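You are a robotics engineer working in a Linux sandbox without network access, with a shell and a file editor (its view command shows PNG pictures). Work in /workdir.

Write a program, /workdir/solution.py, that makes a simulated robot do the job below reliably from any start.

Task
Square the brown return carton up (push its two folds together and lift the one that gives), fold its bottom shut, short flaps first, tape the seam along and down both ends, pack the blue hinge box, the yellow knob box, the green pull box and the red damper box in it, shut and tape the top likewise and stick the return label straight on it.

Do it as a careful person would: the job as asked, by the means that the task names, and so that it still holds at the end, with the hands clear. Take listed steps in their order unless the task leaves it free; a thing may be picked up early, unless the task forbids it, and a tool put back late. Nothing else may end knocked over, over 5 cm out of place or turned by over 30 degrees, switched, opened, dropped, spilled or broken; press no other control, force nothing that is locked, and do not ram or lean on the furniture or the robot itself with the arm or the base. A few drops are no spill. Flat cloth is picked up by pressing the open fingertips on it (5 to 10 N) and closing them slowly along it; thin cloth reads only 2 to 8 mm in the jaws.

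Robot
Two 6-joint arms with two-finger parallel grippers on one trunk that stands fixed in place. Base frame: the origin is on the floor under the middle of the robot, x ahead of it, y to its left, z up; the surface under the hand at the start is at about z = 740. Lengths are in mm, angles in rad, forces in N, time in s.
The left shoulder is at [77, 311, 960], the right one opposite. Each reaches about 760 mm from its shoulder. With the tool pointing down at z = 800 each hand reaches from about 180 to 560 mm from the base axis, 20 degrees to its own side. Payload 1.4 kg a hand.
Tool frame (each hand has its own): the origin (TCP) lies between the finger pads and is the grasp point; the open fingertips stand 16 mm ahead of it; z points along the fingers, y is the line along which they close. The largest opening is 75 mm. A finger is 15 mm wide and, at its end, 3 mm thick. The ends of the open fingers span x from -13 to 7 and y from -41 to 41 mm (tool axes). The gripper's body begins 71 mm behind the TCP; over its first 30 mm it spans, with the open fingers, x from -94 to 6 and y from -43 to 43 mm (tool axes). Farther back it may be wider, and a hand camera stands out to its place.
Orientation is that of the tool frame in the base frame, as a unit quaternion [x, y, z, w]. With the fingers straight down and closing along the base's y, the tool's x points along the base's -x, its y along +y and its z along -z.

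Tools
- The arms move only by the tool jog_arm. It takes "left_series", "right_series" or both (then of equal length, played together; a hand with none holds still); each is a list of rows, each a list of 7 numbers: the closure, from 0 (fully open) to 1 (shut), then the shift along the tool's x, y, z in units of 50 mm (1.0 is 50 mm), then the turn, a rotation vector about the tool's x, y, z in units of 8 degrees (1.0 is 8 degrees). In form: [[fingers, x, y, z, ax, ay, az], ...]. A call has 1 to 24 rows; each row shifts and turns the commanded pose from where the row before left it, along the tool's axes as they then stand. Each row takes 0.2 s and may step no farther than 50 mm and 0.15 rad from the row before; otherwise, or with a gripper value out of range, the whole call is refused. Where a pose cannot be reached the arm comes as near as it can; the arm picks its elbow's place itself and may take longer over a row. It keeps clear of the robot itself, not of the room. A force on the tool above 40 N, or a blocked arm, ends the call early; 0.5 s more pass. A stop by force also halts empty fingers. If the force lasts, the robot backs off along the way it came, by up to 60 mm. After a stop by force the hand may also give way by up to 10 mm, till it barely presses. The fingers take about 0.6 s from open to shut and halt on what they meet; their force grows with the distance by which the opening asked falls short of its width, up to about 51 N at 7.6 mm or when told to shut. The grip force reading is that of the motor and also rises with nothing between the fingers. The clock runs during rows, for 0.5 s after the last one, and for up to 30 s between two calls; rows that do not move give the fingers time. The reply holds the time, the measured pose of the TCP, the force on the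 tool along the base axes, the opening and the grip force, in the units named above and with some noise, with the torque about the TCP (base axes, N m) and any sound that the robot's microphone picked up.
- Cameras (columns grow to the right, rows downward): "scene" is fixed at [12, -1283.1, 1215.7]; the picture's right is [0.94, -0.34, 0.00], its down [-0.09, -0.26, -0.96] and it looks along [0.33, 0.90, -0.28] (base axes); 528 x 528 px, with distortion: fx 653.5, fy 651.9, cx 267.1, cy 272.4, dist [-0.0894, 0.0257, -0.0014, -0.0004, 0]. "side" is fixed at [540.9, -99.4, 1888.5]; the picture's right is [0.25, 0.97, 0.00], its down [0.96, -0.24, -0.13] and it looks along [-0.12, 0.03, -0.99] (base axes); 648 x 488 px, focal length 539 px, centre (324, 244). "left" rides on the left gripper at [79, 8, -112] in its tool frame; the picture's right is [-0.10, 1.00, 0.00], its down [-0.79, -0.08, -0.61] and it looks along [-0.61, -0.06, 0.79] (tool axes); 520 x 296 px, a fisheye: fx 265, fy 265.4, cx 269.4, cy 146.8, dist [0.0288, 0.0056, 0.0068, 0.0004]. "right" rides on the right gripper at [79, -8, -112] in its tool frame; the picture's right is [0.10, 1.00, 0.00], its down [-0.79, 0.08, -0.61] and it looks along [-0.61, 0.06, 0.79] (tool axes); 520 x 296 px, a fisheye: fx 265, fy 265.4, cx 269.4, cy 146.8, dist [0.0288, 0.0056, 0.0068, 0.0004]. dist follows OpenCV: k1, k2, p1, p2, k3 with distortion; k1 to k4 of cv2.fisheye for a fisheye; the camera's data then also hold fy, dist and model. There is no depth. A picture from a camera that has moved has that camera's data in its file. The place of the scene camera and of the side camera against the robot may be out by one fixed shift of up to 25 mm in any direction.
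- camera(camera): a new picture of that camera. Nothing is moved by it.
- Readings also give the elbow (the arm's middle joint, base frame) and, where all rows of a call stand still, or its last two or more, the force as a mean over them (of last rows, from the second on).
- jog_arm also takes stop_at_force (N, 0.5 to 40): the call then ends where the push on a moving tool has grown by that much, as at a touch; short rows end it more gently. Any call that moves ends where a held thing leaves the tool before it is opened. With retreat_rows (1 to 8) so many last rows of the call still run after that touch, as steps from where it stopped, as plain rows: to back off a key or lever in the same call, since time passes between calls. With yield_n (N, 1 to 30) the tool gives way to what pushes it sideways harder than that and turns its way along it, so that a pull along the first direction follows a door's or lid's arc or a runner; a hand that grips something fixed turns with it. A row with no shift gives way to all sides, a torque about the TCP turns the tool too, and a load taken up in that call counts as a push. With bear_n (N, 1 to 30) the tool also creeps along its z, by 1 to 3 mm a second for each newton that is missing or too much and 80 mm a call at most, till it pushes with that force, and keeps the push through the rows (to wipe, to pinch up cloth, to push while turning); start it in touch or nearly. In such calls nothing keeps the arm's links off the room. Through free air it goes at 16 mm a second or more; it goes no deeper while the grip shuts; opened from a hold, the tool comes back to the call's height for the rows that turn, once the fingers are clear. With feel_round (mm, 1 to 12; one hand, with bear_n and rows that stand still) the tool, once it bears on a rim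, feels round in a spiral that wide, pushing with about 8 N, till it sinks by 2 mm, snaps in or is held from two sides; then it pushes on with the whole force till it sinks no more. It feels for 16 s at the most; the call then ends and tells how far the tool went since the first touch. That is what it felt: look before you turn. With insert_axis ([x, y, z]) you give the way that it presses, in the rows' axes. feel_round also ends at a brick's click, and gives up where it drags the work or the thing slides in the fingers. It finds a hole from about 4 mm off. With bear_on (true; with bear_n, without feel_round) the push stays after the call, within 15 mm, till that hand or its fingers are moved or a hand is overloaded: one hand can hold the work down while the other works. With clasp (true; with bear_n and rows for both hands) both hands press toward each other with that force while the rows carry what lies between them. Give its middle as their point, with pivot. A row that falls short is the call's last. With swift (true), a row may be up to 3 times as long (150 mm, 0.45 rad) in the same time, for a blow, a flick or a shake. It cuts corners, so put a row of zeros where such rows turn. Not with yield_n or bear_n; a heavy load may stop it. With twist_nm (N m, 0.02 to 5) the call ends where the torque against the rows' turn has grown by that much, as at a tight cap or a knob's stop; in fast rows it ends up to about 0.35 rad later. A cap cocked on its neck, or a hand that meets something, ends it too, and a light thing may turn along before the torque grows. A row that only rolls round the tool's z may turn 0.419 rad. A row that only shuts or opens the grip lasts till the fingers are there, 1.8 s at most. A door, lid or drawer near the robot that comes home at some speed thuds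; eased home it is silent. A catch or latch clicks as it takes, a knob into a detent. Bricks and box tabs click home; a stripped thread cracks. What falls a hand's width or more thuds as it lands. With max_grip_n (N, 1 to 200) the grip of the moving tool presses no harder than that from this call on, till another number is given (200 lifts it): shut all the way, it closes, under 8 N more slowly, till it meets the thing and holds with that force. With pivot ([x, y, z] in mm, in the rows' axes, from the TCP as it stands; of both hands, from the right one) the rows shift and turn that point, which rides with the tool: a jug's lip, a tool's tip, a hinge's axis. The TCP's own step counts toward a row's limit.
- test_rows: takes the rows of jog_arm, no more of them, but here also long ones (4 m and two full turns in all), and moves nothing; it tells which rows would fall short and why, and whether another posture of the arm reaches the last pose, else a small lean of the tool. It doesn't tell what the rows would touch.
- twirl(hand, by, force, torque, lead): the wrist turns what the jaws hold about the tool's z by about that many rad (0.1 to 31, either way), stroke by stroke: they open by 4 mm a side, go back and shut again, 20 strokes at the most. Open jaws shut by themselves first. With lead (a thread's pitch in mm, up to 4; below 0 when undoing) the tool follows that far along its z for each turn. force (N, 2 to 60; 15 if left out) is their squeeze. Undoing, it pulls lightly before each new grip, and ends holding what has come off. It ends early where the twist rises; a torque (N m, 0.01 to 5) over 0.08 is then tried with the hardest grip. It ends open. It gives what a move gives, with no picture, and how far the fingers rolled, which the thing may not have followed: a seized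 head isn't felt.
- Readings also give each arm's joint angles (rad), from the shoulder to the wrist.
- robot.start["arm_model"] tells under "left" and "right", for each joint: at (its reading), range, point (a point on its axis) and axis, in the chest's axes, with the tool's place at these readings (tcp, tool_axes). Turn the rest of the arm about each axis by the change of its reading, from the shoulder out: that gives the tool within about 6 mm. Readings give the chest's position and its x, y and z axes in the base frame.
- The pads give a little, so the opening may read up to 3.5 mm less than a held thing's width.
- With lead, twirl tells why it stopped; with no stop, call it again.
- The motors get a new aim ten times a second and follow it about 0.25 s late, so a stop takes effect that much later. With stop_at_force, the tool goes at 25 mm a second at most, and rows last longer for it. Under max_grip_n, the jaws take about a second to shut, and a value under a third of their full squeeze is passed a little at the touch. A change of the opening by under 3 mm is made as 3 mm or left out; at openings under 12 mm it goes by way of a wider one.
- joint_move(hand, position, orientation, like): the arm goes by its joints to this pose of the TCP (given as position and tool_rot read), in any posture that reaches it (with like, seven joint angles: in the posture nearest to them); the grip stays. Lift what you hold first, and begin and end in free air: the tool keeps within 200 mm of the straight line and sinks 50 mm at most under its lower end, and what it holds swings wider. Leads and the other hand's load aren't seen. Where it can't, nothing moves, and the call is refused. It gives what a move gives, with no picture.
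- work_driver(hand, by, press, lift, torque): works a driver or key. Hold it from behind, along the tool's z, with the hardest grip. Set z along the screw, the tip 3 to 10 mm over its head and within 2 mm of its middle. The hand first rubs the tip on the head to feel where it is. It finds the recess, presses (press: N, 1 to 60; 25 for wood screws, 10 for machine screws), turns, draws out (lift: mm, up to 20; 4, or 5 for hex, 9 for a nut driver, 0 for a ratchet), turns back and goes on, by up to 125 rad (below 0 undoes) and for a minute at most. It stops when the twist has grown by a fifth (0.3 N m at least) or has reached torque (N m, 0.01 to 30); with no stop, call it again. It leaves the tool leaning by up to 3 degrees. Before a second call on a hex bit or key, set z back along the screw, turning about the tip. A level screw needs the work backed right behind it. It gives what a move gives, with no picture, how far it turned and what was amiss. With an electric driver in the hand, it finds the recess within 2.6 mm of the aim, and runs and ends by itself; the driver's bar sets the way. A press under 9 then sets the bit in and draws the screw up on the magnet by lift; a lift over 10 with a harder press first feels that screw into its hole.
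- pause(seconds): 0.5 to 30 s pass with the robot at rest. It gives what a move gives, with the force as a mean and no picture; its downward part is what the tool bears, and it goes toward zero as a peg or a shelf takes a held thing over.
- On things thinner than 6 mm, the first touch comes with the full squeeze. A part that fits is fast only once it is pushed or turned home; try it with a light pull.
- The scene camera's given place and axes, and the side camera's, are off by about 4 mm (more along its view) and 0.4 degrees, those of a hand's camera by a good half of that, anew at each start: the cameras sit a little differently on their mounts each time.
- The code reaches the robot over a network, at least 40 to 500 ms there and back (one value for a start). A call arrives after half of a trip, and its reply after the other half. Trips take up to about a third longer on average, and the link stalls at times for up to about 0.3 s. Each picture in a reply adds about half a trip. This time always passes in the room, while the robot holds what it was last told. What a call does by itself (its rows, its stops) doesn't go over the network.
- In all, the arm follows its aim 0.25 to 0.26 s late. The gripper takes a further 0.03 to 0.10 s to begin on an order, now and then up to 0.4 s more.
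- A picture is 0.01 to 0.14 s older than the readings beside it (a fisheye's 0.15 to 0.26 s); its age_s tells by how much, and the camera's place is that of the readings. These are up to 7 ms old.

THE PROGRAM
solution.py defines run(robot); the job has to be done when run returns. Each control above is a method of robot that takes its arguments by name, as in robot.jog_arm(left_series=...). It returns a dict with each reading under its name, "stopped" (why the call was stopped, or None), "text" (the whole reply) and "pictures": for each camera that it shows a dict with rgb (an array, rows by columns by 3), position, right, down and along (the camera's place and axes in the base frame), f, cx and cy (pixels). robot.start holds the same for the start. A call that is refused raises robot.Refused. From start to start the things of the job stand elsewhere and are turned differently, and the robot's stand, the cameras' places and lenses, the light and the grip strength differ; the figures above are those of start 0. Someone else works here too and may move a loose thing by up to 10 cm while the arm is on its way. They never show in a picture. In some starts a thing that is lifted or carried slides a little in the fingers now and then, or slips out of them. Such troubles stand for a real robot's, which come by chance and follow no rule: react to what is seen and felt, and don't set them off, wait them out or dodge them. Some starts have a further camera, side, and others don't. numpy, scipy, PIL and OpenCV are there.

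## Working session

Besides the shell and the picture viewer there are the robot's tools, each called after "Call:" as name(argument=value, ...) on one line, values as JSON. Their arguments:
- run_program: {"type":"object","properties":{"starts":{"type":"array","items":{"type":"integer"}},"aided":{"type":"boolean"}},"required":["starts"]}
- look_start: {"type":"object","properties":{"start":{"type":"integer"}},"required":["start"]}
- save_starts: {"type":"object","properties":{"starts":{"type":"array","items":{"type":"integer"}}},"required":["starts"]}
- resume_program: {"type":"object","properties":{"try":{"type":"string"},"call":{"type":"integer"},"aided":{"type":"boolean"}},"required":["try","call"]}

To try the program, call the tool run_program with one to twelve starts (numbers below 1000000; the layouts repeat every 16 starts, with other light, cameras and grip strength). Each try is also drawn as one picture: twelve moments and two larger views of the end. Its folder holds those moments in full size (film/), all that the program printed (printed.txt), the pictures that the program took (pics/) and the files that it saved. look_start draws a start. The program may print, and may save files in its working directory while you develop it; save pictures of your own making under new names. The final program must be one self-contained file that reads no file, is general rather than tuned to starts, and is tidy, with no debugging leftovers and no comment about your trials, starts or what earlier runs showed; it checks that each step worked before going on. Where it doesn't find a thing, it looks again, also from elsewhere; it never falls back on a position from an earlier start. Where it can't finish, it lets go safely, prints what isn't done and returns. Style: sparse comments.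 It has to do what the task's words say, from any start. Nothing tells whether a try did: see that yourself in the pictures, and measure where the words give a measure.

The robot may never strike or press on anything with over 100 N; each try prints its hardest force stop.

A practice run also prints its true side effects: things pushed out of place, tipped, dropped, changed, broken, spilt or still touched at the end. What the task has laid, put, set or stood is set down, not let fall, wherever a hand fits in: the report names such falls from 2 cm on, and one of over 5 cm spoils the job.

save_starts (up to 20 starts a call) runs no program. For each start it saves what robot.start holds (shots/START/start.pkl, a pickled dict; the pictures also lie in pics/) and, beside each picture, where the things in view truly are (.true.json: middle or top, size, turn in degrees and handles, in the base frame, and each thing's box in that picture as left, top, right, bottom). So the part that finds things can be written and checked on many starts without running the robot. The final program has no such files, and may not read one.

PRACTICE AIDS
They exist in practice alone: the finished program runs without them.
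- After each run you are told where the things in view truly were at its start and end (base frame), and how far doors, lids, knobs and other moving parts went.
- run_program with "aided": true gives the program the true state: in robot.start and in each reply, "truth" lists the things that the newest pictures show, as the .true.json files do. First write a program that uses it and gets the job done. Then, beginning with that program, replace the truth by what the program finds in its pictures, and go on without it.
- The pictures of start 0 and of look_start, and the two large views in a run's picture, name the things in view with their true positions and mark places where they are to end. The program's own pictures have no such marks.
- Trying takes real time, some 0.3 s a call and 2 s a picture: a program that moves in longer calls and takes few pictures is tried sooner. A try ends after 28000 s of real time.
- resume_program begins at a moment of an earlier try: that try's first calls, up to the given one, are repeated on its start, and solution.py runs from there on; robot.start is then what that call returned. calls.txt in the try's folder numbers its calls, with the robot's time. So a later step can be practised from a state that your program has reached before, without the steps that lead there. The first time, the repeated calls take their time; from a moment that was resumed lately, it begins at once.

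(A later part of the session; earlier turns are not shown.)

```bash
cd /workdir && ls src && wc -l src/* && cat src/j_pack.py
```

```text
a_geom.py
b_arm.py
c_rig.py
d_sight.py
e_things.py
g_eyes.py
h_job.py
i_tape.py
j_pack.py
k_label.py
m_work.py
   176 src/a_geom.py
   171 src/b_arm.py
   195 src/c_rig.py
   270 src/d_sight.py
   107 src/e_things.py
   325 src/g_eyes.py
   393 src/h_job.py
   260 src/i_tape.py
   205 src/j_pack.py
   113 src/k_label.py
    85 src/m_work.py
  2300 total
    # packing

    def box_grips(self, name, box):
        """Ways to grip the box across its width, the plainest first, each as the tool's place in the box's frame."""
        length, width, height = BOXES[name]
        options = sorted(product((0, 10, 20, 30, 40, 48, -10, -20), (0, -8, 8), (0, .5)), key=lambda option: np.abs(option) @ (1, 4, 15))
        for (lean, side, off), flip in product(options, (0, 180)):
            R = turn(Z, flip)
            tip = R @ vec(-off * (length / 2 - 18), 0, max(height / 2 - 20, 9 + abs(side) / 2 - height / 2))
            yield Aim(box(tip), box.R @ R @ down(0, lean, side), TIP), max(1 - (width + 24) / OPENING, 0), lean == side == off == 0

    def box_room(self, name, box, *skip):
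        """How freely the box would lie there."""
        length, width, _ = BOXES[name]
        spine = box(np.outer((-1, 0, 1), X) * (length - width + 10) / 2)
        return min(self.inside_table(spine).min(), *[distance(spine, b).min() for b in self.blocks(name, *skip)]) - width / 2

    def take_box(self, name, box, aim, closure):
        """Grips and lifts the box; tells where it sits in the hand."""
        left, size = self.left, BOXES[name]
        self.travel(left, aim.by(45 * Z).back(10), closure)
        seen = self.check_stayed(name, left)
        box, aim = seen, aim.carried(box, seen)
        self.go(left, aim.by(16 * Z).back(14), step=15)
        self.settle(left)
        self.st('over', left)
        self.go(left, aim, step=10)
        self.st('down', left)
        if norm(self.miss(left)) > 22:
            raise Miss(f'the fingers do not get round the {name} box')
        self.grip(left, 1, 14)
        self.st('box', left)
        if abs(left.opening - size[1]) > 12:
            raise Miss(f'the {name} box was missed')
        hand = left.pose
        held = Place(hand.local(box.p), hand.R.T @ box.R)
        self.carry_box(size, held)
        self.put_back = partial(self.lay_box, name, box, aim)
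        del self.room[name]
        self.go(left, aim.by(45 * Z), step=12)
        return held

    def carry_box(self, size, held):
        balls = [(*held(x, 0, 0), size[1] / 2) for x in np.linspace(-1, 1, 4) * (size[0] - size[1] + 10) / 2]
        self.left.hold(1.2, held.p, balls)

    def release_box(self, size):
        self.left.hold()
        self.grip(self.left, max(1 - (size[1] + 8) / OPENING, 0))

    def lay_box(self, name, box, aim):
        left = self.left
        self.travel(left, aim.by(40 * Z), pace=.7)
        self.go(left, aim.by(-1 * Z), step=8)
        self.release_box(BOXES[name])
        self.go(left, aim.by(45 * Z).back(10), step=15)
        self.enter(name, box)

    def handy_spot(self, name, box, aim, closure):
        """A free place where the hand can take the box from straight above, and the aim that lays it there."""
        left, size = self.left, BOXES[name]
        tool = Place(box.local(aim.point), box.R.T @ aim.R)

        def grip_at(spot):
            return Aim(spot(tool.p), spot.R @ tool.R, TIP)

        def rate(spot):
            aims = [grip_at(spot), Aim(spot(0, 0, size[2] / 2 - 20), down(heading(-grip_at(spot).R[:, 0])), TIP)]
            room = self.box_room(name, spot) - 12
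            return room - 100 if room < 0 else min(room, self.ease(left, aims, closure, [name, 'table']), self.freedom(left, *aims))

        ahead = 180 * (tool.R[0, 0] > 0)
        spots = [Place(left.base * (1, 1, 0) + turn(Z, a) @ vec(r, 0, box.p[2]), turn(Z, a + ahead))
                 for r, a in product(range(280, 470, 20), range(-40, 80, 5))]
        spot = choose(sorted(spots, key=lambda s: norm(s.p - box.p)), rate, 15, 0, f'to set the {name} box down')
        return spot, grip_at(spot)

    def rake(self, name, box):
        """Hooks the fingertips over the box's far edge and draws it nearer."""
        left, size = self.left, BOXES[name]
        bearing = heading(box.p - left.base)
        slant = wrap(box.yaw + 90 - bearing, 180)
        across, toward = turn(Z, bearing + slant) @ X, turn(Z, bearing + slant / 2) @ -X

        def stroke(way, lean, part):
            hook = Aim(box.p + across * (size[1] / 2 + 14) + Z * (size[2] / 2 - 14 / np.tan(rad(lean))),
                       down(bearing + part * slant, lean), vec(7, 0, 16))
            drawn = hook.by(toward * way)._replace(R=down(bearing + part * slant, max(lean - way / 5, 45)))
            return [hook.by(25 * Z + 25 * toward), hook.by(12 * Z), hook.push(-2 * Z), drawn.push(-2 * Z), drawn.by(40 * Z)]

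        def rate(option):
            room = self.box_room(name, Place(box.p + toward * option[0], box.R), 'work')
            aims = stroke(*option)
            return min(room + 5, self.ease(left, aims, .6, [name, 'work'], tips=False), self.freedom(left, *aims) + 6)

        option = choose(product((100, 70, 40), (45, 50, 55, 60, 64), (1, .5, 0)), rate, 3, -np.inf, f'to draw the {name} box nearer')
        if rate(option) < -6:
            return self.clear_lane(name)
        aims = stroke(*option)
        self.note('rake', round(norm(aims[3].point - aims[2].point)), I(aims[0].R[:, 2] * 100))
        self.travel(left, aims[0], .6)
        self.go(left, aims[1], step=10)
        self.settle(left)
        self.go(left, *aims[2:], step=9)

    def clear_lane(self, name):
        """Moves the other boxes out from between this one and the shoulder."""
        box, before = self.places[name], self.room.get('work', [])
        if len(before) > 1:
            raise Trouble(f'the {name} box is hemmed in')
        lane = place(*box.p[:2], TABLE, heading(box.p - self.left.base)).block((-130, -70, 0), (50, 70, 1))
        self.room['work'] = [*before, lane]
        try:
            for other in set(BOXES) - self.packed - {name}:
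                if self.in_the_way(other):
                    self.handle(self.left, other, lambda: self.get_ready(other))
        finally:
            self.room['work'] = before

    def put_in(self, name):
        left, size, slot, spot = self.left, BOXES[name], SLOTS[name], self.carton
        box, grip, closure = self.get_ready(name)
        held = self.take_box(name, box, grip, closure)
        R = spot.R @ turn(Y, -slot[3]) @ turn(X, 1) @ turn(Z, -90 if held.R[0, 0] < 0 else 90) @ held.R.T

        def over(z):
            return left.tipped(Aim(spot(*slot[:2], z + size[2] / 2), R, held.p), np.interp(z, (100, 215), (0, 15 - slot[3] / 2)))

        self.travel(left, over(BASE + FLAP + 35), pace=.7)
        slide = self.box_slide(name, held, self.look(left))
        if abs(slide) > 15:
            self.carry_box(size, held._replace(p=held(slide, 0, 0)))
            self.lay_box(name, *self.handy_spot(name, box, grip.by(-slide * box.R @ X), closure))
            raise Miss(f'the {name} box has slid in the fingers')
        try:
            self.go(left, over(BASE + FLAP - 20), step=15)
            self.settle(left)
            self.go(left, over(120), over(slot[2] + 25), step=14)
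            self.settle(left)
            self.go(left, over(slot[2] + 1), step=6)
            if self.miss(left)[2] < -36:
                self.go(left, over(120), over(BASE + FLAP + 35), step=20)
                raise Trouble(f'the {name} box does not go down')
        except Miss:
            self.note('MISS over the carton')
            self.resync(left)
        self.st('in', left); self.tell(name)
        set_down = abs(left.opening - size[1]) < 12
        self.release_box(size)
        self.packed |= {name}
        self.go(left, over(120), step=20)
        inside = set_down or self.box_inside(name, self.look(left))
        self.go(left, over(BASE + FLAP + 35), step=20)
        self.tell(name)
        if not inside:
            self.packed -= {name}
            raise Miss(f'the {name} box is not in the carton')

    def box_grip(self, name, box):
        left = self.left
        for aim, closure, plain in self.box_grips(name, box):
            aims = aim, aim.by(45 * Z)
            if left.reach(*aims) > 2 and min(self.freedom(left, *aims), self.ease(left, [aim], closure, [name, 'table', 'work'])) > 0:
                return aim, closure, plain
        return None

    def get_ready(self, name):
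        """Turns and moves the box until it is out of the way and can be taken from above; gives that grip."""
        for _ in range(7):
            box = self.find(name, self.left)
            grip = self.box_grip(name, box)
            self.note(name, I(box.p), round(box.yaw), grip and (I(grip[0].R[:, 2] * 100), grip[2]))
            if grip is None:
                self.rake(name, box)
            elif grip[2] and not self.in_the_way(name):
                return box, grip[0], grip[1]
            else:
                handy = self.handy_spot(name, box, *grip[:2])
                self.take_box(name, box, *grip[:2])
                self.lay_box(name, *handy)
        raise Trouble(f'the {name} box cannot be got hold of')

    def in_the_way(self, name):
        length, width, _ = BOXES[name]
        spine = self.places[name](np.outer((-1, 0, 1), X) * (length - width + 10) / 2)
        return any(distance(spine, block).min() < width / 2 + 10 for block in self.room.get('work', ()))

    def make_room(self, block, every=False):
        """Takes the boxes out of block, the nearest first."""
        self.rest(self.right)
        self.room['work'] = [block]
        try:
            for name in sorted(BOXES, key=lambda name: norm(self.places[name].p - self.left.base)):
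                if every or self.in_the_way(name):
                    self.handle(self.left, name, lambda: self.get_ready(name))
        finally:
            del self.room['work']

    def pack(self, name):
        self.stand_at(PACK_SPOT, BASE, 1.6)
        self.rest(self.right)
        if name not in self.packed:
            self.handle(self.left, name, lambda: self.put_in(name))
        self.find_carton(Stance(BASE))
```

```bash
cd /workdir && cat src/i_tape.py
```

```text
    # the tape gun

    def gun_ease(self, grip, *guns):
        return self.ease(self.right, [grip.on(gun).by(z * Z) for gun in guns for z in (0, 90)], .2, ['gun'], tips=False)

    def seize_gun(self, aim, force=200):
        right = self.right
        self.go(right, aim, step=15)
        self.settle(right)
        self.grip(right, 1, force)
        self.st('gun', right)
        if abs(right.opening - 22) > 5:
            raise Miss('the gun was missed')
        del self.room['gun']

    def overturn_gun(self, gun):
        """Lets the upturned gun swing loosely from its tail and lays it down on its other side."""
        right, angles = self.right, (0, *range(2, 83, 8), 90)

        def arc(spot, to_nose, low, high, drag):
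            return [right.tipped(Aim(spot(153 - 283 * cos(a) + drag * a, -17, 283 * sin(a) + 22 * cos(a) - 29 + 28 * (a == 90)),
                                     down(spot.yaw + 180 * to_nose, np.interp(a, (0, 82), (low, high)))), a / 8) for a in angles]

        def ease(aims):
            return min(self.ease(right, aims, .2, ['gun'], tips=False), self.freedom(right, aims[0]) + 10)

        options = [(to_nose, low, high + 20 * (not to_nose), drag)
                   for to_nose, low, high, drag in product((True, False), range(-10, 51, 10), (0, 10, 20), (-.3, -1.5))]
        to_nose, _, high, _ = option = choose(options, lambda option: ease(arc(gun, *option)), 10, -5, 'to lift the gun')
        up, lean = arc(gun, *option), high + (20 if to_nose else -20)
        below, blocks = -up[-1].R[2], self.blocks('gun') + self.room['robot']

        def rate(option):
            aims = arc(option[0], not to_nose, option[1], lean, .3)
            nose = aims[-1].point + aims[-1].R @ below * 250
            return min(ease(aims), self.inside_table(nose) - 25, *[distance(nose, block) - 45 for block in blocks])

        spots = [place(x, y, GUN_HEIGHT, yaw) for x, y, yaw in product(range(280, 640, 30), range(-550, -200, 30), range(0, 360, 15))]
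        spots = [spot for spot in sorted(spots, key=lambda spot: norm(spot.p - self.gun_park.p)) if self.gun_room(spot) > 10]
        spot, low = choose(product(spots, (0, 20)), rate, 15, -10, 'to turn the gun over')
        back = arc(spot, not to_nose, low, lean, .3)[::-1]
        self.note('overturn', option, I(spot.p), spot.yaw, low)

        def lay():
            self.travel(right, back[0], pace=.4)
            self.st('across', right); self.tell('red tape gun')
            self.grip(right, 1, 15)
            right.hold(GUN_WEIGHT - .5)
            self.go(right, *back[1:], step=10)
            self.st('back', right); self.tell('red tape gun')
            right.hold()
            self.grip(right, .2)
            self.go(right, back[-1].by(80 * Z), step=25)
            self.enter('gun', spot)

        self.travel(right, up[0].by(80 * Z), .2)
        self.seize_gun(up[0], 15)
        right.hold(GUN_WEIGHT - .5)
        self.put_back = lay
        self.go(right, *up[1:], step=12)
        self.grip(right, 1)
        self.st('up', right); self.tell('red tape gun')
        right.hold(GUN_WEIGHT, 125 * below, [(*way * below, 55) for way in (100, 170, 235)])
        lay()

    def lift_gun(self, grip, gun):
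        right, aim = self.right, grip.on(gun)
        self.travel(right, aim.by(80 * Z), .2)
        self.check_stayed('gun', right)
        self.seize_gun(aim)
        hub = self.hub()
        right.hold(*grip.load)
        self.put_back = partial(self.lay_gun, grip, gun)
        self.go(right, aim.by(90 * Z), step=12)
        return hub

    def take_gun(self, grip):
        """Lifts the gun; one that has come to lie awkwardly is first laid as it should."""
        for _ in range(3):
            gun = self.find('gun', self.right)
            if np.linalg.det(gun.R) < 0:
                self.overturn_gun(gun)
            elif self.gun_ease(grip, gun) > -12:
                return self.lift_gun(grip, gun)
            else:
                other = choose([GunGrip(-66, lean, to_nose) for lean in range(0, 51, 10) for to_nose in (False, True)],
                               lambda other: self.gun_ease(other, gun, self.gun_park), 12, -12, 'to take the gun')
                self.lift_gun(other, gun)
                self.lay_gun(other, self.gun_park)
        raise Trouble('the gun does not come to lie as it should')

    def hub(self):
        """Where the right camera sees the red hub of the held gun."""
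        tone = self.look(self.right).tone[:100]
        return tone[..., 1] - tone[..., 2] > .4

    def lay_gun(self, grip, gun):
        right = self.right
        aim = grip.on(gun)
        self.travel(right, aim.by(90 * Z), pace=.7)
        self.go(right, aim.by(12 * Z), step=20)
        self.go(right, aim.by(-2 * Z), step=4)
        right.hold()
        self.go(right, aim)
        self.grip(right, .2)
        self.go(right, aim.by(80 * Z), step=25)
        self.enter('gun', gun)

    def move_gun(self, gun):
        def work():
            self.take_gun(self.carry_grip)
            self.lay_gun(self.carry_grip, gun)
        self.handle(self.right, 'gun', work)

    def gun_room(self, gun, keep=()):
        """How freely the gun would lie there."""
        balls = gun(GUN_BALLS[:, :3])
        return min(min((distance(balls, b) - GUN_BALLS[:, 3]).min() for b in [*self.blocks('gun'), *keep]),
                   (self.inside_table(balls) + (30, 20, 10, 0, -10, -40, 0, 30, 60, 60)).min())

    def park_gun(self):
        """Lays the gun down turned, clear of the work, so that it can be taken with the camera toward its nose."""
        right = self.right
        self.gun_home = self.gun_home or self.places['gun']
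        self.carry_grip = grip = choose([GunGrip(-66, lean, False) for lean in (10, 20, 30)],
                                        lambda g: self.gun_ease(g, self.gun_home), 12, -10, 'to take the gun')
        self.tape_spot = choose(TAPE_SPOTS, lambda spot: distance(spot(0, -END - 20, 60), self.room['feeder'][0]), 45, 0, 'to tape')
        keep = [self.tape_spot.block((-105, -135, 0), (150, 260, 200))]

        def rate(gun):
            room = self.gun_room(gun, keep)
            aims = [g.on(gun).by(z * Z) for g in (grip, TAPING) for z in (0, 90)]
            return room - 100 if room < 0 else min(room, self.ease(right, aims, .2, ['gun', 'table']))

        spots = sorted(product(range(200, 560, 10), range(-640, -200, 20), (*range(-140, -20, 10), *range(40, 130, 10))),
                       key=lambda s: norm(vec(*s) - (330, -400, -80)))
        self.gun_park = choose((place(x, y, GUN_HEIGHT, yaw) for x, y, yaw in spots), rate, 18, 2, 'to lay the gun aside')
        self.note('park', self.gun_park.p, self.gun_park.yaw)
        self.move_gun(self.gun_park)

    def roll(self, top, *rows, hold=None):
        """Rolls through rows of y, z, steepness, facing and force; the left hand may hold against it. Tells where it ends."""
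        paths = {self.right: [TAPING.rolling(top, *row) for row in ramp(*rows, step=(9, 7, 3, 30, 2.5))]}
        if hold:
            paths[self.left] = [hold.push(hold.force - .5 * aim.force) for aim in paths[self.right]]
        self.follow(paths, free=True)
        self.note('roller', I(top.local(self.right.pose(TAPING.roller))), I(rows[-1]), self.right.pull, self.left.pull)
        return top.local(self.right.pose(TAPING.roller))

    def stand_for_tape(self, height):
        """At the left end the right arm is at full stretch and close to the trunk, so the carton's place matters."""
        def rate(spot, yaws=(-1.5, 1.5)):
            tops = [place(*spot(0, 0, height + CARD), spot.yaw + yaw) for yaw in yaws]
            return self.ease(self.right, [TAPING.rolling(top, END + 5, z, 5) for top in tops for z in (0, -LEG)], 1, ['carton'])

        spots = [place(*(self.tape_spot.p + (x, y, 0)), self.tape_spot.yaw + yaw)
                 for y, x, yaw in product((0, -8), (4, 10, 16, 22), (1, 2, 3))]
        goal = choose(spots, rate, 9, -np.inf, 'to tape')
        self.note('tape spot', I(goal.p), goal.yaw, round(rate(goal)), round(rate(self.carton, [0])))
        self.stand_at(goal, height, 1.3, lambda spot: rate(spot, [0]) > min(rate(goal), 9) - 4)

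    def start_tape(self, height):
        """Takes the gun and holds the flaps shut."""
        left, right = self.arms
        self.stand_for_tape(height)
        rim = self.rim(height)

        def raise_gun():
            hub = self.take_gun(TAPING)
            self.travel(right, TAPING.rolling(rim, -220, 200 - height, 70), pace=.7)
            change = (hub ^ self.hub()).sum() / (hub.sum() + 1)
            self.note('hub', hub.sum(), round(change, 2))
            if change > .2:
                self.put_back()
                raise Miss('the gun slid in the fingers')

        self.handle(right, 'gun', raise_gun)

        def flatten(z, force=0):
            return Aim(rim(0, 10, z), rim.R @ down(-90, 45), vec(4, 0, 16), -force * Z)

        self.travel(left, flatten(80), .25)
        self.go(left, flatten(40), flatten(25, 8), step=8)
        left.closure = .5
        self.go(left, flatten(CARD, 14), flatten(CARD, 18), step=6)
        self.st('flattened', left); self.tell('red tape gun')
        if self.miss(left)[2] < -14:
            self.go(left, flatten(CARD), flatten(80), step=10)
            self.put_back()
            self.fold_long(height)
            raise Trouble('the flaps do not go down')
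        self.carton_stands(self.carton, height, CARD)
        top = Place(rim(0, 0, CARD), rim.R)
        self.travel(right, TAPING.rolling(top, -END - 25, -LEG + 30, 80), pace=.7)
        return top

    def first_leg(self, top):
        """Rolls up the right end and hops round the corner in one stroke, since the arm is at its softest there."""
        right, y = self.right, 23 - HALF_L
        self.roll(top, (-END - 25, -LEG + 30, 80, -90, 0), (-END - 10, -LEG, 80, -90, 0), (-END - 3, -LEG, 80, -90, 0))
        stroke = [TAPING.rolling(top, *row) for row in ramp(
            (-END, -LEG, 80, -90, 0), (-END, -LEG, 80, -90, 6.5), (-END, -17, 80, -90, 6.5), (-END, -6, 80, -90, 1),
            (-END, 18, 80, -90, 0), (y, 18, 78, 0, 0), (y, 12, 78, 0, 6), step=(12, 8.5, 3, 90, 2.2))]
        self.play({right: [aim.push(aim.force + right.pull) for aim in stroke]})
        self.note('stroke', len(stroke), I(top.local(right.pose(TAPING.roller)))); self.tell()
        if self.roll(top, (y, 12, 78, 0, 6), (y, 12, 78, 0, 9))[2] < -8:
            raise Trouble('the roller slipped off the corner')
        self.roll(top, (y, 12, 78, 0, 9), (-70, 12, 70, 0, 12))

    def tape_seam(self, top):
        left = self.left
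        self.go(left, left.aim.push(NONE), left.aim.push(NONE).by(top.R @ vec(0, 60, 40)))
        self.travel(left, ALOFT, 1)
        self.roll(top, (-70, 12, 70, 0, 12), (20, 12, 55, 0, 11), (HALF_L - 8, 12, 30, 0, 10), (HALF_L - 5, 12, 28, 0, 0),
                  (END, 14, 20, 45, 0), (END + 5, 0, 15, 90, 0))

    def end_tape(self, top):
        """Tapes down the left end while the left hand holds the carton, and cuts."""
        left, right = self.arms

        def way(steep):
            return [TAPING.rolling(top, END, z, steep) for z in (-20, -LEG)]

        low = choose(range(0, 26, 5), lambda steep: self.ease(right, way(steep), skip=['carton']), 3, -8, 'to end the tape')
        self.roll(top, (END + 5, 0, 15, 90, 0), (END + 5, -20, low, 90, 0))
        holds = [Aim(top(18, y, 0), down(yaw, 32, -12), vec(3, 2, 16)) for y, yaw in product((10, -10), (-20, -5))]
        hold = choose(holds, lambda a: self.ease(left, [a, a.by(30 * Z)], 1, ['carton'], way(low)), 35, 10, 'to hold the carton')
        self.note('hold', top.local(hold.point), I(hold.R[:, 2] * 100))
        self.travel(left, hold.by(35 * Z))
        self.go(left, hold.by(3 * Z), step=12)
        self.follow({left: [hold.push(-force * Z) for force in (3, 7, 11, 11)]}, free=True)
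        self.st('hold', left); self.tell('red tape gun'); self.call('camera', camera='scene')
        self.roll(top, (END + 5, -20, low, 90, 0), (END, -20, low, 90, 1), (END, -22, low, 90, 7),
                  (END, -LEG, low, 90, 7), (END, -LEG, low, 90, 0), hold=hold.push(-11 * Z))
        self.st('hold', left); self.tell('red tape gun'); self.call('camera', camera='scene')
        self.go(left, hold, hold.by(35 * Z))
        self.travel(left, ALOFT)

    def cut_tape(self, top):
        self.go(self.right, TAPING.rolling(top, END + 6, -LEG, 30), TAPING.rolling(top, END + 25, -LEG + 10, 55),
                TAPING.rolling(top, END + 90, 30, 55), step=15, swing=5)

    def tape(self, height):
        top = self.start_tape(height)
        self.first_leg(top)
        self.tape_seam(top)
        self.end_tape(top)
        self.cut_tape(top)
        self.handle(self.right, 'gun', lambda: 'gun' in self.room or self.lay_gun(TAPING, self.gun_park))
        self.find_carton(Stance(height, *SHUT))

    def return_gun(self):
        if (distance(self.gun_home(GUN_BALLS[:, :3]), self.room['carton'][0]) - GUN_BALLS[:, 3]).min() < 0:
            raise Trouble('the carton stands in the gun\'s place')
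        self.move_gun(self.gun_home)

    def gun_is_back(self):
        gun, home = self.find('gun', self.right), self.gun_home
        return norm(gun.p - home.p) < 22 and np.diag(home.R.T @ gun.R).min() > cos(15)
```

```bash
cd /workdir && cat src/h_job.py
```

```text
# ---------------------------------------------------------------- the job

LOW_TIP, PIN_TIP = vec(0, -39, 16), vec(0, -3, 15)
# Where each box goes in the carton, and by what angle the hand leans in to clear the wall there.
SLOTS = {'blue': (33, 12, 9, 10), 'yellow': (34, 12, 47, 10), 'green': (-31, 12, 7, -6), 'red': (-31, 12, 37, -6)}
LEG, END = 58, HALF_L + ROLLER_RADIUS
ALOFT = Aim(vec(330, 560, 1150), down(35, 50))
TAPE_SPOTS = [place(433, y, TABLE, yaw) for y, yaw in ((-85, 5), (-75, 6), (-65, 7), (-55, 7.5))]
PACK_SPOT = place(412, 30, TABLE, 7)


class Job(Eyes):
    stance = gun_home = None
    packed, labelled, pin_height, jams = frozenset(), False, 5, 0

    def press(self, arm, aim, force):
        """Comes down on aim and tells the height at which it bears."""
        self.go(arm, aim, aim.push(-force * Z), step=4)
        return arm.pose(aim.at)[2]

    # laying the flat carton ready

    def flat_room(self, poses, *skip, beside=0):
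        """The room round the flat carton at each x, y and yaw of its middle, with some more beside its left fold."""
        face = vec(*product(np.linspace(-186 - beside, 186, 13), np.linspace(-127, 127, 8), [6]))
        points = np.array([place(x, y, TABLE, yaw)(face) for x, y, yaw in poses])
        return np.min([distance(points, block).min(1) for block in self.blocks('carton', *skip)]
                      + [self.inside_table(points.mean(1)) - 80], 0)

    def flat_merit(self, pose, *skip):
        """Above 0 where the carton can be squared; larger is better."""
        x, y, yaw = pose
        middle = place(x, y, TABLE, yaw)
        flat = Place(middle(-75, 0, 0), middle.R)
        merit = min(520 - x, y + 60, 150 - y, 2 * (15 - abs(yaw + 90)), self.flat_room(vec(pose), *skip, beside=50)[0] + 6,
                    self.inside_table(flat(0, -127, 0)) - 20)
        if merit < -15:
            return merit - 100
        return min(merit, self.ease(self.right, [self.lifter(flat, 0, 0).by(30 * flat.R[:, 0])], 0, ['carton', 'table', *skip]) + 5,
                   self.ease(self.left, [self.pin(flat, -142, 0), self.pin(flat, -119, 0, 25)], 1, ['carton', 'table', *skip]))

    def drag(self, start, end, gape):
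        """Slides the flat carton with a fingertip of each hand pressed on it."""
        spots = [place(x, y, TABLE + 9, yaw) for x, y, yaw in ramp(start, start, end, step=(8, 8, 3))]

        def touches(arm, x, y, swing, some=slice(None)):
            lean = np.interp(max(norm((spot(x, y, 0) - arm.base)[:2]) for spot in (spots[0], spots[-1])), (420, 660), (0, 45))
            return [Aim(spot(x, y, 0), down(heading(spot(x, y, 0) - arm.base) + swing * arm.sign, lean), vec(4, 0, 16))
                    for spot in spots[some]]

        def rate(option):
            paths = {arm: touches(arm, sign * option[0], sign * option[1], option[2], slice(None, None, max(len(spots) // 3, 1)))
                     for arm, sign in zip(self.arms, (1, -1))}
            uncrossed = min(a.point[1] - b.point[1] for a, b in zip(*paths.values()))
            return min(uncrossed, *[self.ease(arm, [a], 1, ['carton', 'table'], [b]) for arm in self.arms
                                    for a, b in zip(paths[arm], paths[self.other(arm)])])

        spreads = [x for x in (-150, 150, -110, 110, -60, 60) if abs(x) <= max(60, 15 + 150 * cos(gape))]
        x, y, swing = choose(product(spreads, (0, 80, -80, 100), (0, -30)), rate, 25, 5, 'to slide the carton')
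        paths = {arm: touches(arm, sign * x, sign * y, swing) for arm, sign in zip(self.arms, (1, -1))}
        self.rest(self.right)
        for arm, path in paths.items():
            self.travel(arm, path[0].by((40 + 150 * sin(gape)) * Z), 1)
        self.move({arm: [path[0].by(4 * Z), path[0].push(-5 * Z)] for arm, path in paths.items()}, step=12)
        self.move({arm: [b.push(2.5 * unit(b.point - a.point) - 5 * Z) for a, b in zip(path, path[1:])] for arm, path in paths.items()})
        self.note('drag', I(start), I(end), x, y, swing); self.st('dragged', *self.arms)
        self.move({arm: [path[-1].push(-5 * Z), path[-1], path[-1].by((50 + gape) * Z)] for arm, path in paths.items()}, step=15)
        self.carton = place(*end[:2], TABLE, end[2] + 90)
        self.enter('carton', place(*self.carton(0, 75, 0), end[2]))

    def find_flat(self):
        """The unsquared carton's place, and by what angle it gapes if it has been lifted before."""
        if not self.stance:
            return self.find('carton', *self.arms), 0
        self.find_carton(SPRUNG)
        return place(*self.carton(0, -75 * sin(self.shear), 0), self.carton.yaw - 90), 90 + self.shear

    def lay_ready(self):
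        """Slides the flat carton to where both hands can work on it."""
        for tries in range(8):
            flat, gape = self.find_flat()
            now = vec(*flat(75, 0, 0)[:2], wrap(flat.yaw + 90) - 90)
            if gape > 45 or self.flat_merit(now) > -2 * tries:
                return flat, gape
            goals = sorted(product(range(425, 510, 10), range(-40, 145, 10), range(-99, -80, 3)),
                           key=lambda goal: norm(goal - now) + 4 * abs(goal[2] + 90))
            goal = choose(goals, self.flat_merit, 15, -np.inf, 'to square the carton')
            if self.flat_merit(goal) < 5:
                goal = choose(sorted(goals, key=lambda goal: goal[1]), lambda goal: self.flat_merit(goal, *BOXES), 12, 0,
                              'to square the carton')
                self.make_room(place(*goal[:2], TABLE, goal[2]).block((-250, -145, 0), (200, 145, 1)))
            nodes = np.vstack([now, goal, (now + goal) / 2 + self.random.uniform(-1, 1, (150, 3)) * (90, 120, abs(now - goal)[2] / 2 + 5)])
            for skip in ((), BOXES):
                need = min(8, *self.flat_room(nodes[:2], *skip)) - 3
                path = shortest(nodes, vec(.1, .1, .35), lambda poses: self.flat_room(poses, *skip) > need)
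                if path is not None:
                    break
            else:
                raise Trouble('there is no way to slide the carton')
            self.drag(now, now + (path[1] - now) * min(1, 45 / (abs(path[1] - now)[2] + 1)), gape)
        raise Trouble('the flat carton does not slide into place')

    # squaring

    @staticmethod
    def pin(flat, y, z, lean=0):
        return Aim(flat(0, y, z), flat.R @ turn(Y, -lean) @ down(0, 0, 35), PIN_TIP)

    @staticmethod
    def lifter(flat, angle, off=3, force=2):
        wall = Place(flat(110, -105, 0), flat.R @ turn(Y, -angle))
        return Aim(wall(np.interp(angle, (0, 50), (140, 128)), 0, -off), flat.R @ down(90, 0, 42), LOW_TIP,
                   force * wall.R[:, 2] - max(cos(angle), 0) * flat.R[:, 0])

    def pin_flat(self, flat, gape):
        """Sets the left fingertips on the ledge of the lower bottom flap."""
        left = self.left
        self.travel(left, self.pin(flat, -142, 40), 1)
        if not gape:
            self.check_stayed('carton', *self.arms)
        self.go(left, self.pin(flat, -142, 10), step=15)
        floor = self.press(left, self.pin(flat, -142, 0), 2) - TABLE
        pressed = self.press(left, self.pin(flat, -142, 0), 8)
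        y, z = (-113, floor + 10) if gape > 14 else (-119, floor + self.pin_height)
        self.go(left, self.pin(flat, -142, 0), self.pin(flat, -142, z + 4), self.pin(flat, -136, z), step=3)
        self.settle(left)
        self.go(left, self.pin(flat, y, z), step=3)
        self.note('pin free', left.pose(PIN_TIP)[2] - TABLE - floor)
        ledge = self.press(left, self.pin(flat, y, floor + 3), 8) - pressed
        self.note('ledge', ledge)
        if abs(ledge - 3) > 1.8:
            self.pin_height += 1.2 * np.sign(3 - ledge)
            self.go(left, self.pin(flat, y, z), self.pin(flat, -142, 70), step=12)
            raise Miss('the ledge was missed')

    def get_under(self, flat, gape):
        """Pins the carton and slides a right finger under its right fold; tells where the carton then lies."""
        right = self.right
        under = (self.lifter(flat, gape, 15) if gape > 14 else self.lifter(flat, 0, 0)).push(NONE).by(4 * flat.R[:, 1])
        outside = under.by((45 if gape > 14 else 26) * flat.R[:, 0])
        self.travel(right, outside.by(60 * Z), 0)
        self.pin_flat(flat, gape)
        self.go(right, outside.by(12 * Z), step=20)
        if gape > 14:
            self.go(right, outside, under, step=8)
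            return flat
        floor = self.press(right, outside, 2) - TABLE
        for level in floor + vec(1.5, 0, -1.5):
            self.go(right, outside.by((floor + 4) * Z), outside.by(level * Z), step=3)
            self.settle(right)
            self.go(right, under.by(level * Z), step=4)
            self.note('floor', floor, right.pose(LOW_TIP)[2] - TABLE - floor); self.st('under', right)
            if right.pose(LOW_TIP)[2] < TABLE + floor + 2.6:  # any higher, it is between the layers
                break
        return Place(flat(0, 4, floor), flat.R)

    def lift_wall(self, flat, angles, force):
        """Goes a stretch at a time, and stops if the pinning fingertips have dropped off their flap."""
        left, right = self.arms
        pinned = left.pose(PIN_TIP)[2]
        for i in range(0, len(angles), 4):
            self.go(right, *[self.lifter(flat, a, force=force) for a in angles[i:i + 4]], step=8)
            self.note('pin', angles[i], round(left.pose(PIN_TIP)[2] - pinned, 1))
            if left.pose(PIN_TIP)[2] < pinned - 1.8:
                self.go(right, right.aim.push(NONE).by(45 * flat.R[:, 0]), step=12)
                raise Trouble('the fingertips slipped off the flap')

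    def square(self):
        left, right = self.arms
        flat, gape = self.lay_ready()
        flat = self.get_under(flat, gape)
        self.stance = SPRUNG
        self.carton_lies(place(*flat.p, flat.yaw + 90), LEGS)
        self.lift_wall(flat, np.arange(max(gape - 5, 4), 105, 5), 2)
        held = left.aim.about(PIN_TIP + 6 * X)
        leaning = held._replace(R=turn(flat.R[:, 1], -25) @ held.R)
        self.go(left, leaning, swing=4)
        self.lift_wall(flat, range(110, 136, 5), 3)
        self.tell()
        self.wait(20)
        self.go(right, *[self.lifter(flat, a, 8, 0) for a in range(135, 80, -10)], self.lifter(flat, 80, 8, 0).back(60), step=15)
        loose = leaning.push(NONE)
        clear = loose.by(flat.R @ vec(0, -25, 20))
        away = choose(map(clear.back, (60, 45, 30, 15)), lambda aim: min(self.ease(left, [aim], 0, ['table']), self.freedom(left, aim) + 8),
                      8, -np.inf, 'to draw back')
        self.go(left, loose, loose.by(5 * Z), clear, away, step=12)
        self.find_carton(Stance(LEGS, True))

    # turning the carton over

    def pinch_flap(self, length, spot):
        """Pinches the lying carton's upper flap; gives the arm and its way to tip the carton onto spot."""
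        lying = self.carton
        first, last = lying((length + FLAP) / 2, 0, 0), spot(-HALF_W, 0, 0)

        def lifting(pitch, arm, slant, y):
            part, aside, lift, bend = (np.interp(pitch, (0, 20, 35, 45, 70, 80, 90), column) for column in (
                (0, .18, .4, .55, 1, 1, 1), (0, 0, 0, .1, 1, 1, 1), (0, 0, 20, 35, 35, 12, 0), (15, 8, 5, 5, 5, 0, 0)))
            R = turn(Z, lying.yaw + aside * wrap(spot.yaw - lying.yaw)) @ turn(Y, pitch)
            edge = first + lying.R @ ((last - first) @ lying.R * (part, aside, 0)) + lift * Z
            hinge = Place(edge + R @ vec(-length, y * arm.sign, 155), R @ turn(Y, bend))
            return Aim(hinge(28 - FLAP, 0, 0), hinge.R @ turn(Z, -slant * arm.sign) @ frame(X, arm.sign * Y))

        def way(grip):
            outside = lifting(0, *grip).back(20 + 50 / cos(grip[1])).by(-17 * Z)
            return [outside] + [lifting(pitch, *grip) for pitch in range(0, 91, 5)]

        grip = choose(product(self.arms[::-1], (35, 45, 25, 55), (20, 40)), lambda grip: self.ease(grip[0], way(grip), 1, ['carton']),
                      15, -8, 'to stand the carton up')
        arm, aims = grip[0], way(grip)
        self.rest(self.other(arm))
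        self.travel(arm, aims[0], .2)
        self.go(arm, aims[1].by(-12 * Z), aims[1], step=10)
        self.grip(arm, 1)
        self.st('pinched', arm)
        return arm, aims

    def stand_up(self, length, spot):
        arm, aims = self.pinch_flap(length, spot)
        stances = Stance(length), Stance(length, True)
        try:
            if arm.opening < 1.5:
                raise Miss('the flap was missed')
            arm.laden = True
            self.go(arm, *aims[2:], step=14, swing=5)
            arm.laden = False
            self.grip(arm, .5)
            self.go(arm, arm.tipped(aims[-1].back(72).by(8 * Z), 22), step=14)
            self.carton_stands(spot, length, FLAP)
        except Miss:
            self.note('MISS carton')
            arm.laden = False
            self.grip(arm, .2)
            self.go(arm, arm.aim.back(70), step=14)
            self.carton_lies(place(*(arm.pose(TIP)[:2] + (length / 2, 0)), TABLE, self.carton.yaw), length)
            self.room['carton'].append(self.carton.block((-120, -130, 0), (120, 130, length + FLAP)))
        self.find_carton(*stances)

    def stand_bottom_up(self):
        """A carton that leans is first squared once more, or its flaps would jam."""
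        if self.shear < -6.5:
            with suppress(Trouble):
                self.attempt(partial(self.handle, self.left, 'carton', self.square))
        self.stand_up(LEGS, self.tape_spot)

    def clamp(self, middle, spot, gap, force, load=NONE):
        """Aims for a fingertip of each hand on the carton's two short walls."""
        return {arm: Aim(middle + spot.R[:, 1] * arm.sign * (HALF_L + gap), down(np.clip(spot.yaw, -10, 10), 12, -50 * arm.sign),
                         vec(6, -3 * arm.sign, 15), load - spot.R[:, 1] * arm.sign * force) for arm in self.arms}

    def carry(self, clamps, step):
        self.move({arm: [clamp[arm] for clamp in clamps] for arm in self.arms}, step=step)

    def close_in(self, middle, spot, force):
        for arm, aim in self.clamp(middle, spot, 35, 0).items():
            self.travel(arm, aim, 1)
        self.carry([self.clamp(middle, spot, 4, 0), self.clamp(middle, spot, 0, force)], 8)

    def tip_over(self):
        """Clamps the carton between two fingertips and lets it swing over its far edge, away from the robot."""
        self.find_carton(Stance(LEGS, *SHUT))
        spot = self.carton
        edge = choose(range(385, 300, -10), lambda x: distance(
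            spot([(x - spot.p[0] + BASE + FLAP, y, 0) for y in (-HALF_L, HALF_L)]), self.room['card'][0]).min(),
            15, -np.inf, 'to tip the carton') - spot.p[0]

        def middle(x, tilt):
            return spot(x * X + turn(Y, tilt) @ vec(-HALF_W - 48, 0, 145))

        self.close_in(middle(HALF_W, 0), spot, 7)
        self.st('clamp', *self.arms)
        self.carry([self.clamp(middle(HALF_W, tilt), spot, 0, 7) for tilt in (2, 4, 7, 10, 14, 18, 22)]
                   + [self.clamp(middle(edge, 22), spot, 0, 7)], 14)
        self.carry([self.clamp(middle(edge, tilt), spot, 0, 7, -.8 * Z) for tilt in range(24, 91, 3)], 12)
        self.carry([self.clamp(middle(edge, 90), spot, gap, 0) for gap in (0, 35)], 12)
        self.carton_lies(Place(spot(edge + (BASE + FLAP) / 2, 0, 0), spot.R), BASE)
        self.find_carton(Stance(BASE, True), Stance(LEGS, *SHUT))

    def shift(self, goal, height, tries):
        """Slides the standing carton between two fingertips."""
        start = self.carton
        z, squeeze, drag = (100, 5, .3) if height == LEGS else (82, 9 + 2 * tries, 1.3)
        self.close_in(start(0, 0, z), start, squeeze)
        spots = [place(x, y, TABLE, yaw) for x, y, yaw in ramp(*[(*s.p[:2], s.yaw) for s in (start, goal)], step=(10, 10, 1.5))]
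        self.carry([self.clamp(spot(0, 0, z), spot, 0, squeeze, drag * unit(goal.p - start.p)) for spot in spots], 12)
        self.follow({arm: [aim] * 4 for arm, aim in self.clamp(goal(0, 0, z), goal, 0, squeeze).items()}, free=True, most=3)
        self.st('shifted', *self.arms)
        self.carry([self.clamp(goal(0, 0, z), goal, gap, 0) for gap in (0, 35)], 12)
        self.carton_stands(goal, height, 2 * self.room['carton'][0][1][2] - height)

    def stand_at(self, goal, height, slack=1, suits=lambda spot: True):
        """Sees to it that the carton stands close to goal."""
        for tries in range(4):
            off = np.r_[goal.local(self.carton.p)[:2], self.carton.yaw - goal.yaw]
            self.note('off', off)
            if (np.abs(off) < slack * vec(12, 15, 2.5)).all() and suits(self.carton):
                break
            self.shift(goal, height, tries)
            self.find_carton(Stance(height, False, [self.shorts.mean()], [self.longs.mean()]))
        if norm(goal.p - self.carton.p) > 40:
            raise Trouble('the carton does not slide into place')

    # flaps

    def fold_short(self, height):
        """Bends the short flaps far enough in for them to stay level; the left one may meet the contents."""
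        self.stand_at(self.tape_spot, height, 1.5)
        rim, most = self.rim(height), {self.left: 152 if height == LEGS else 100, self.right: 152}

        def pusher(arm, angle, off=0, force=0):
            hinge = flap(rim, LEFT if arm is self.left else RIGHT, angle)
            lean, early = np.interp(angle, (0, 100, 150), (50, 35, 26)), np.interp(angle, (25, 95), (1, 0))
            R = rim.R @ turn(Y, -30 * early) @ down(-90 * arm.sign, lean) @ turn(Z, -90 * early * arm.sign)
            return Aim(hinge(CARD + off + 2 * cos(angle), 0, 60), R, TIP, -force * hinge.R[:, 0])

        for arm in self.arms:
            self.travel(arm, pusher(arm, 0, 45), 1)
        self.move({arm: [pusher(arm, 0, 8)] for arm in self.arms}, step=15)
        self.move({arm: [pusher(arm, min(a, most[arm]), 0, np.interp(a, (0, 20, 130, 150), (0, 3, 3, 5)))
                         for a in range(0, 153, 8)] for arm in self.arms}, step=12)
        self.st('short', *self.arms); self.tell()
        self.wait(25)
        self.move({arm: [pusher(arm, min(a, most[arm]), off) for a, off in ((140, 2), (110, 8), (95, 12), (95, 50))]
                   for arm in self.arms}, step=14)
        self.move({arm: [arm.tipped(arm.aim.by(50 * arm.sign * rim.R[:, 1] + 55 * Z), 10)] for arm in self.arms})
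        self.tell()
        self.find_carton(Stance(height, shorts=(90, 60, 0)))

    def long_pusher(self, arm, height, angle, y, off=0, force=0):
        hinge = flap(self.rim(height), FAR if arm is self.left else NEAR, angle)
        R = self.carton.R @ turn(Y, -5 if arm is self.left else 0) @ down(-90 * arm.sign, 45)
        return Aim(hinge(CARD + off + 4 * cos(angle), y, 58), R, TIP, -force * hinge.R[:, 0])

    def crease_long(self, height):
        """Folds the near flap and bends the far one in; each hand in turn keeps the carton in place."""
        left, right = self.arms
        rim = self.rim(height)

        def pinch(angle, moment=0):
            hinge = flap(rim, FAR, angle)
            return Aim(hinge(CARD / 2, 78, 48), hinge.R @ down(-90, 55), torque=-moment * rim.R[:, 1])

        # One finger holds the left short flap down, which a packed carton has no room to overbend.
        astride = Aim(rim(HALF_W - 12, 66, -1 - 7 * (height == BASE) - 4 * self.jams), rim.R @ down(-90, 50), vec(6, 0, 16))
        self.travel(left, left.tipped(astride.by(rim.R @ vec(7, 20, 100)), 12), .5)
        self.travel(right, self.long_pusher(right, height, 0, -45, 45), 1)
        self.go(left, astride.by(rim.R @ vec(7, 12, 40)), astride.by(7 * rim.R[:, 0]).push(-1.5 * Z), step=12)
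        left.closure = 1 - 26 / OPENING
        self.move({left: [astride.push(-1.5 * Z)], right: [self.long_pusher(right, height, 0, -45, 2)]}, step=10)
        self.follow({left: [astride] * 4})
        self.st('astride', *self.arms); self.tell()
        angles = range(0, 91, 5)
        force = {a: np.interp(a, (0, 10, 30, 60), (0, 7, 7, 5)) for a in angles}
        self.follow({left: [astride.push(-force[a] * cos(a) * rim.R[:, 0]) for a in angles],
                     right: [self.long_pusher(right, height, a, np.interp(a, (50, 90), (-45, -10)), 0, force[a]) for a in angles]},
                    gain=.5)
        self.st('near', *self.arms); self.tell()
        if self.miss(right)[2] < -7:
            self.jams = min(self.jams + 1, 2)
            self.move({left: [astride], right: [self.long_pusher(right, height, 30, -45, 25)]}, step=12)
            raise Trouble('the near flap jams')
        self.jams = 0
        self.move({left: [astride], right: [self.long_pusher(right, height, 90, -10, 0, 14)]})
        self.go(left, pinch(0), step=12)
        self.grip(left, 1)
        self.go(left, *[pinch(a, min(.45, a * .04)) for a in range(0, 71, 10)], step=8, swing=4)
        self.tell()
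        self.go(left, pinch(55, .25), pinch(36), step=8, swing=4)
        self.grip(left, .7)
        self.st('rolled', left); self.tell()
        self.go(left, pinch(36).back(25).by(rim.R @ vec(0, 10, 45)), step=15)
        left.closure = 1
        self.go(left, left.tipped(self.long_pusher(left, height, 30, 65, 25).by(25 * Z), 18), self.long_pusher(left, height, 30, 45, 15))

    def fold_long(self, height):
        """Presses the long flaps down for long enough that they stay well bent."""
        left, right = self.arms
        self.stand_at(self.tape_spot, height, 1.5)
        if self.longs.min() < 20:
            self.crease_long(height)
        else:
            self.travel(right, self.long_pusher(right, height, 30, -10, 25), 1)
            self.travel(left, self.long_pusher(left, height, 30, 45, 25), 1)
            self.go(right, *[self.long_pusher(right, height, a, -10, 0, max(a - 48, 0) / 3) for a in range(30, 91, 10)], step=8)
        self.go(left, *[self.long_pusher(left, height, a, 45, 0, np.clip((a - 40) / 4, 0, 9)) for a in range(30, 91, 10)], step=8)
        self.st('far', *self.arms); self.tell()
        self.wait(10)
        self.move({arm: [self.long_pusher(arm, height, a, y, off) for a, off in ((90, 0), (75, 0), (60, 3), (40, 25))]
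                   for arm, y in ((left, 45), (right, -10))}, step=12)
        self.move({arm: [arm.tipped(arm.aim.back(50), 12)] for arm in self.arms})
        self.carton_stands(self.carton, height, 55)
        self.tell()
        self.find_carton(Stance(height, False, (90,), (52, 33, 0)))
```

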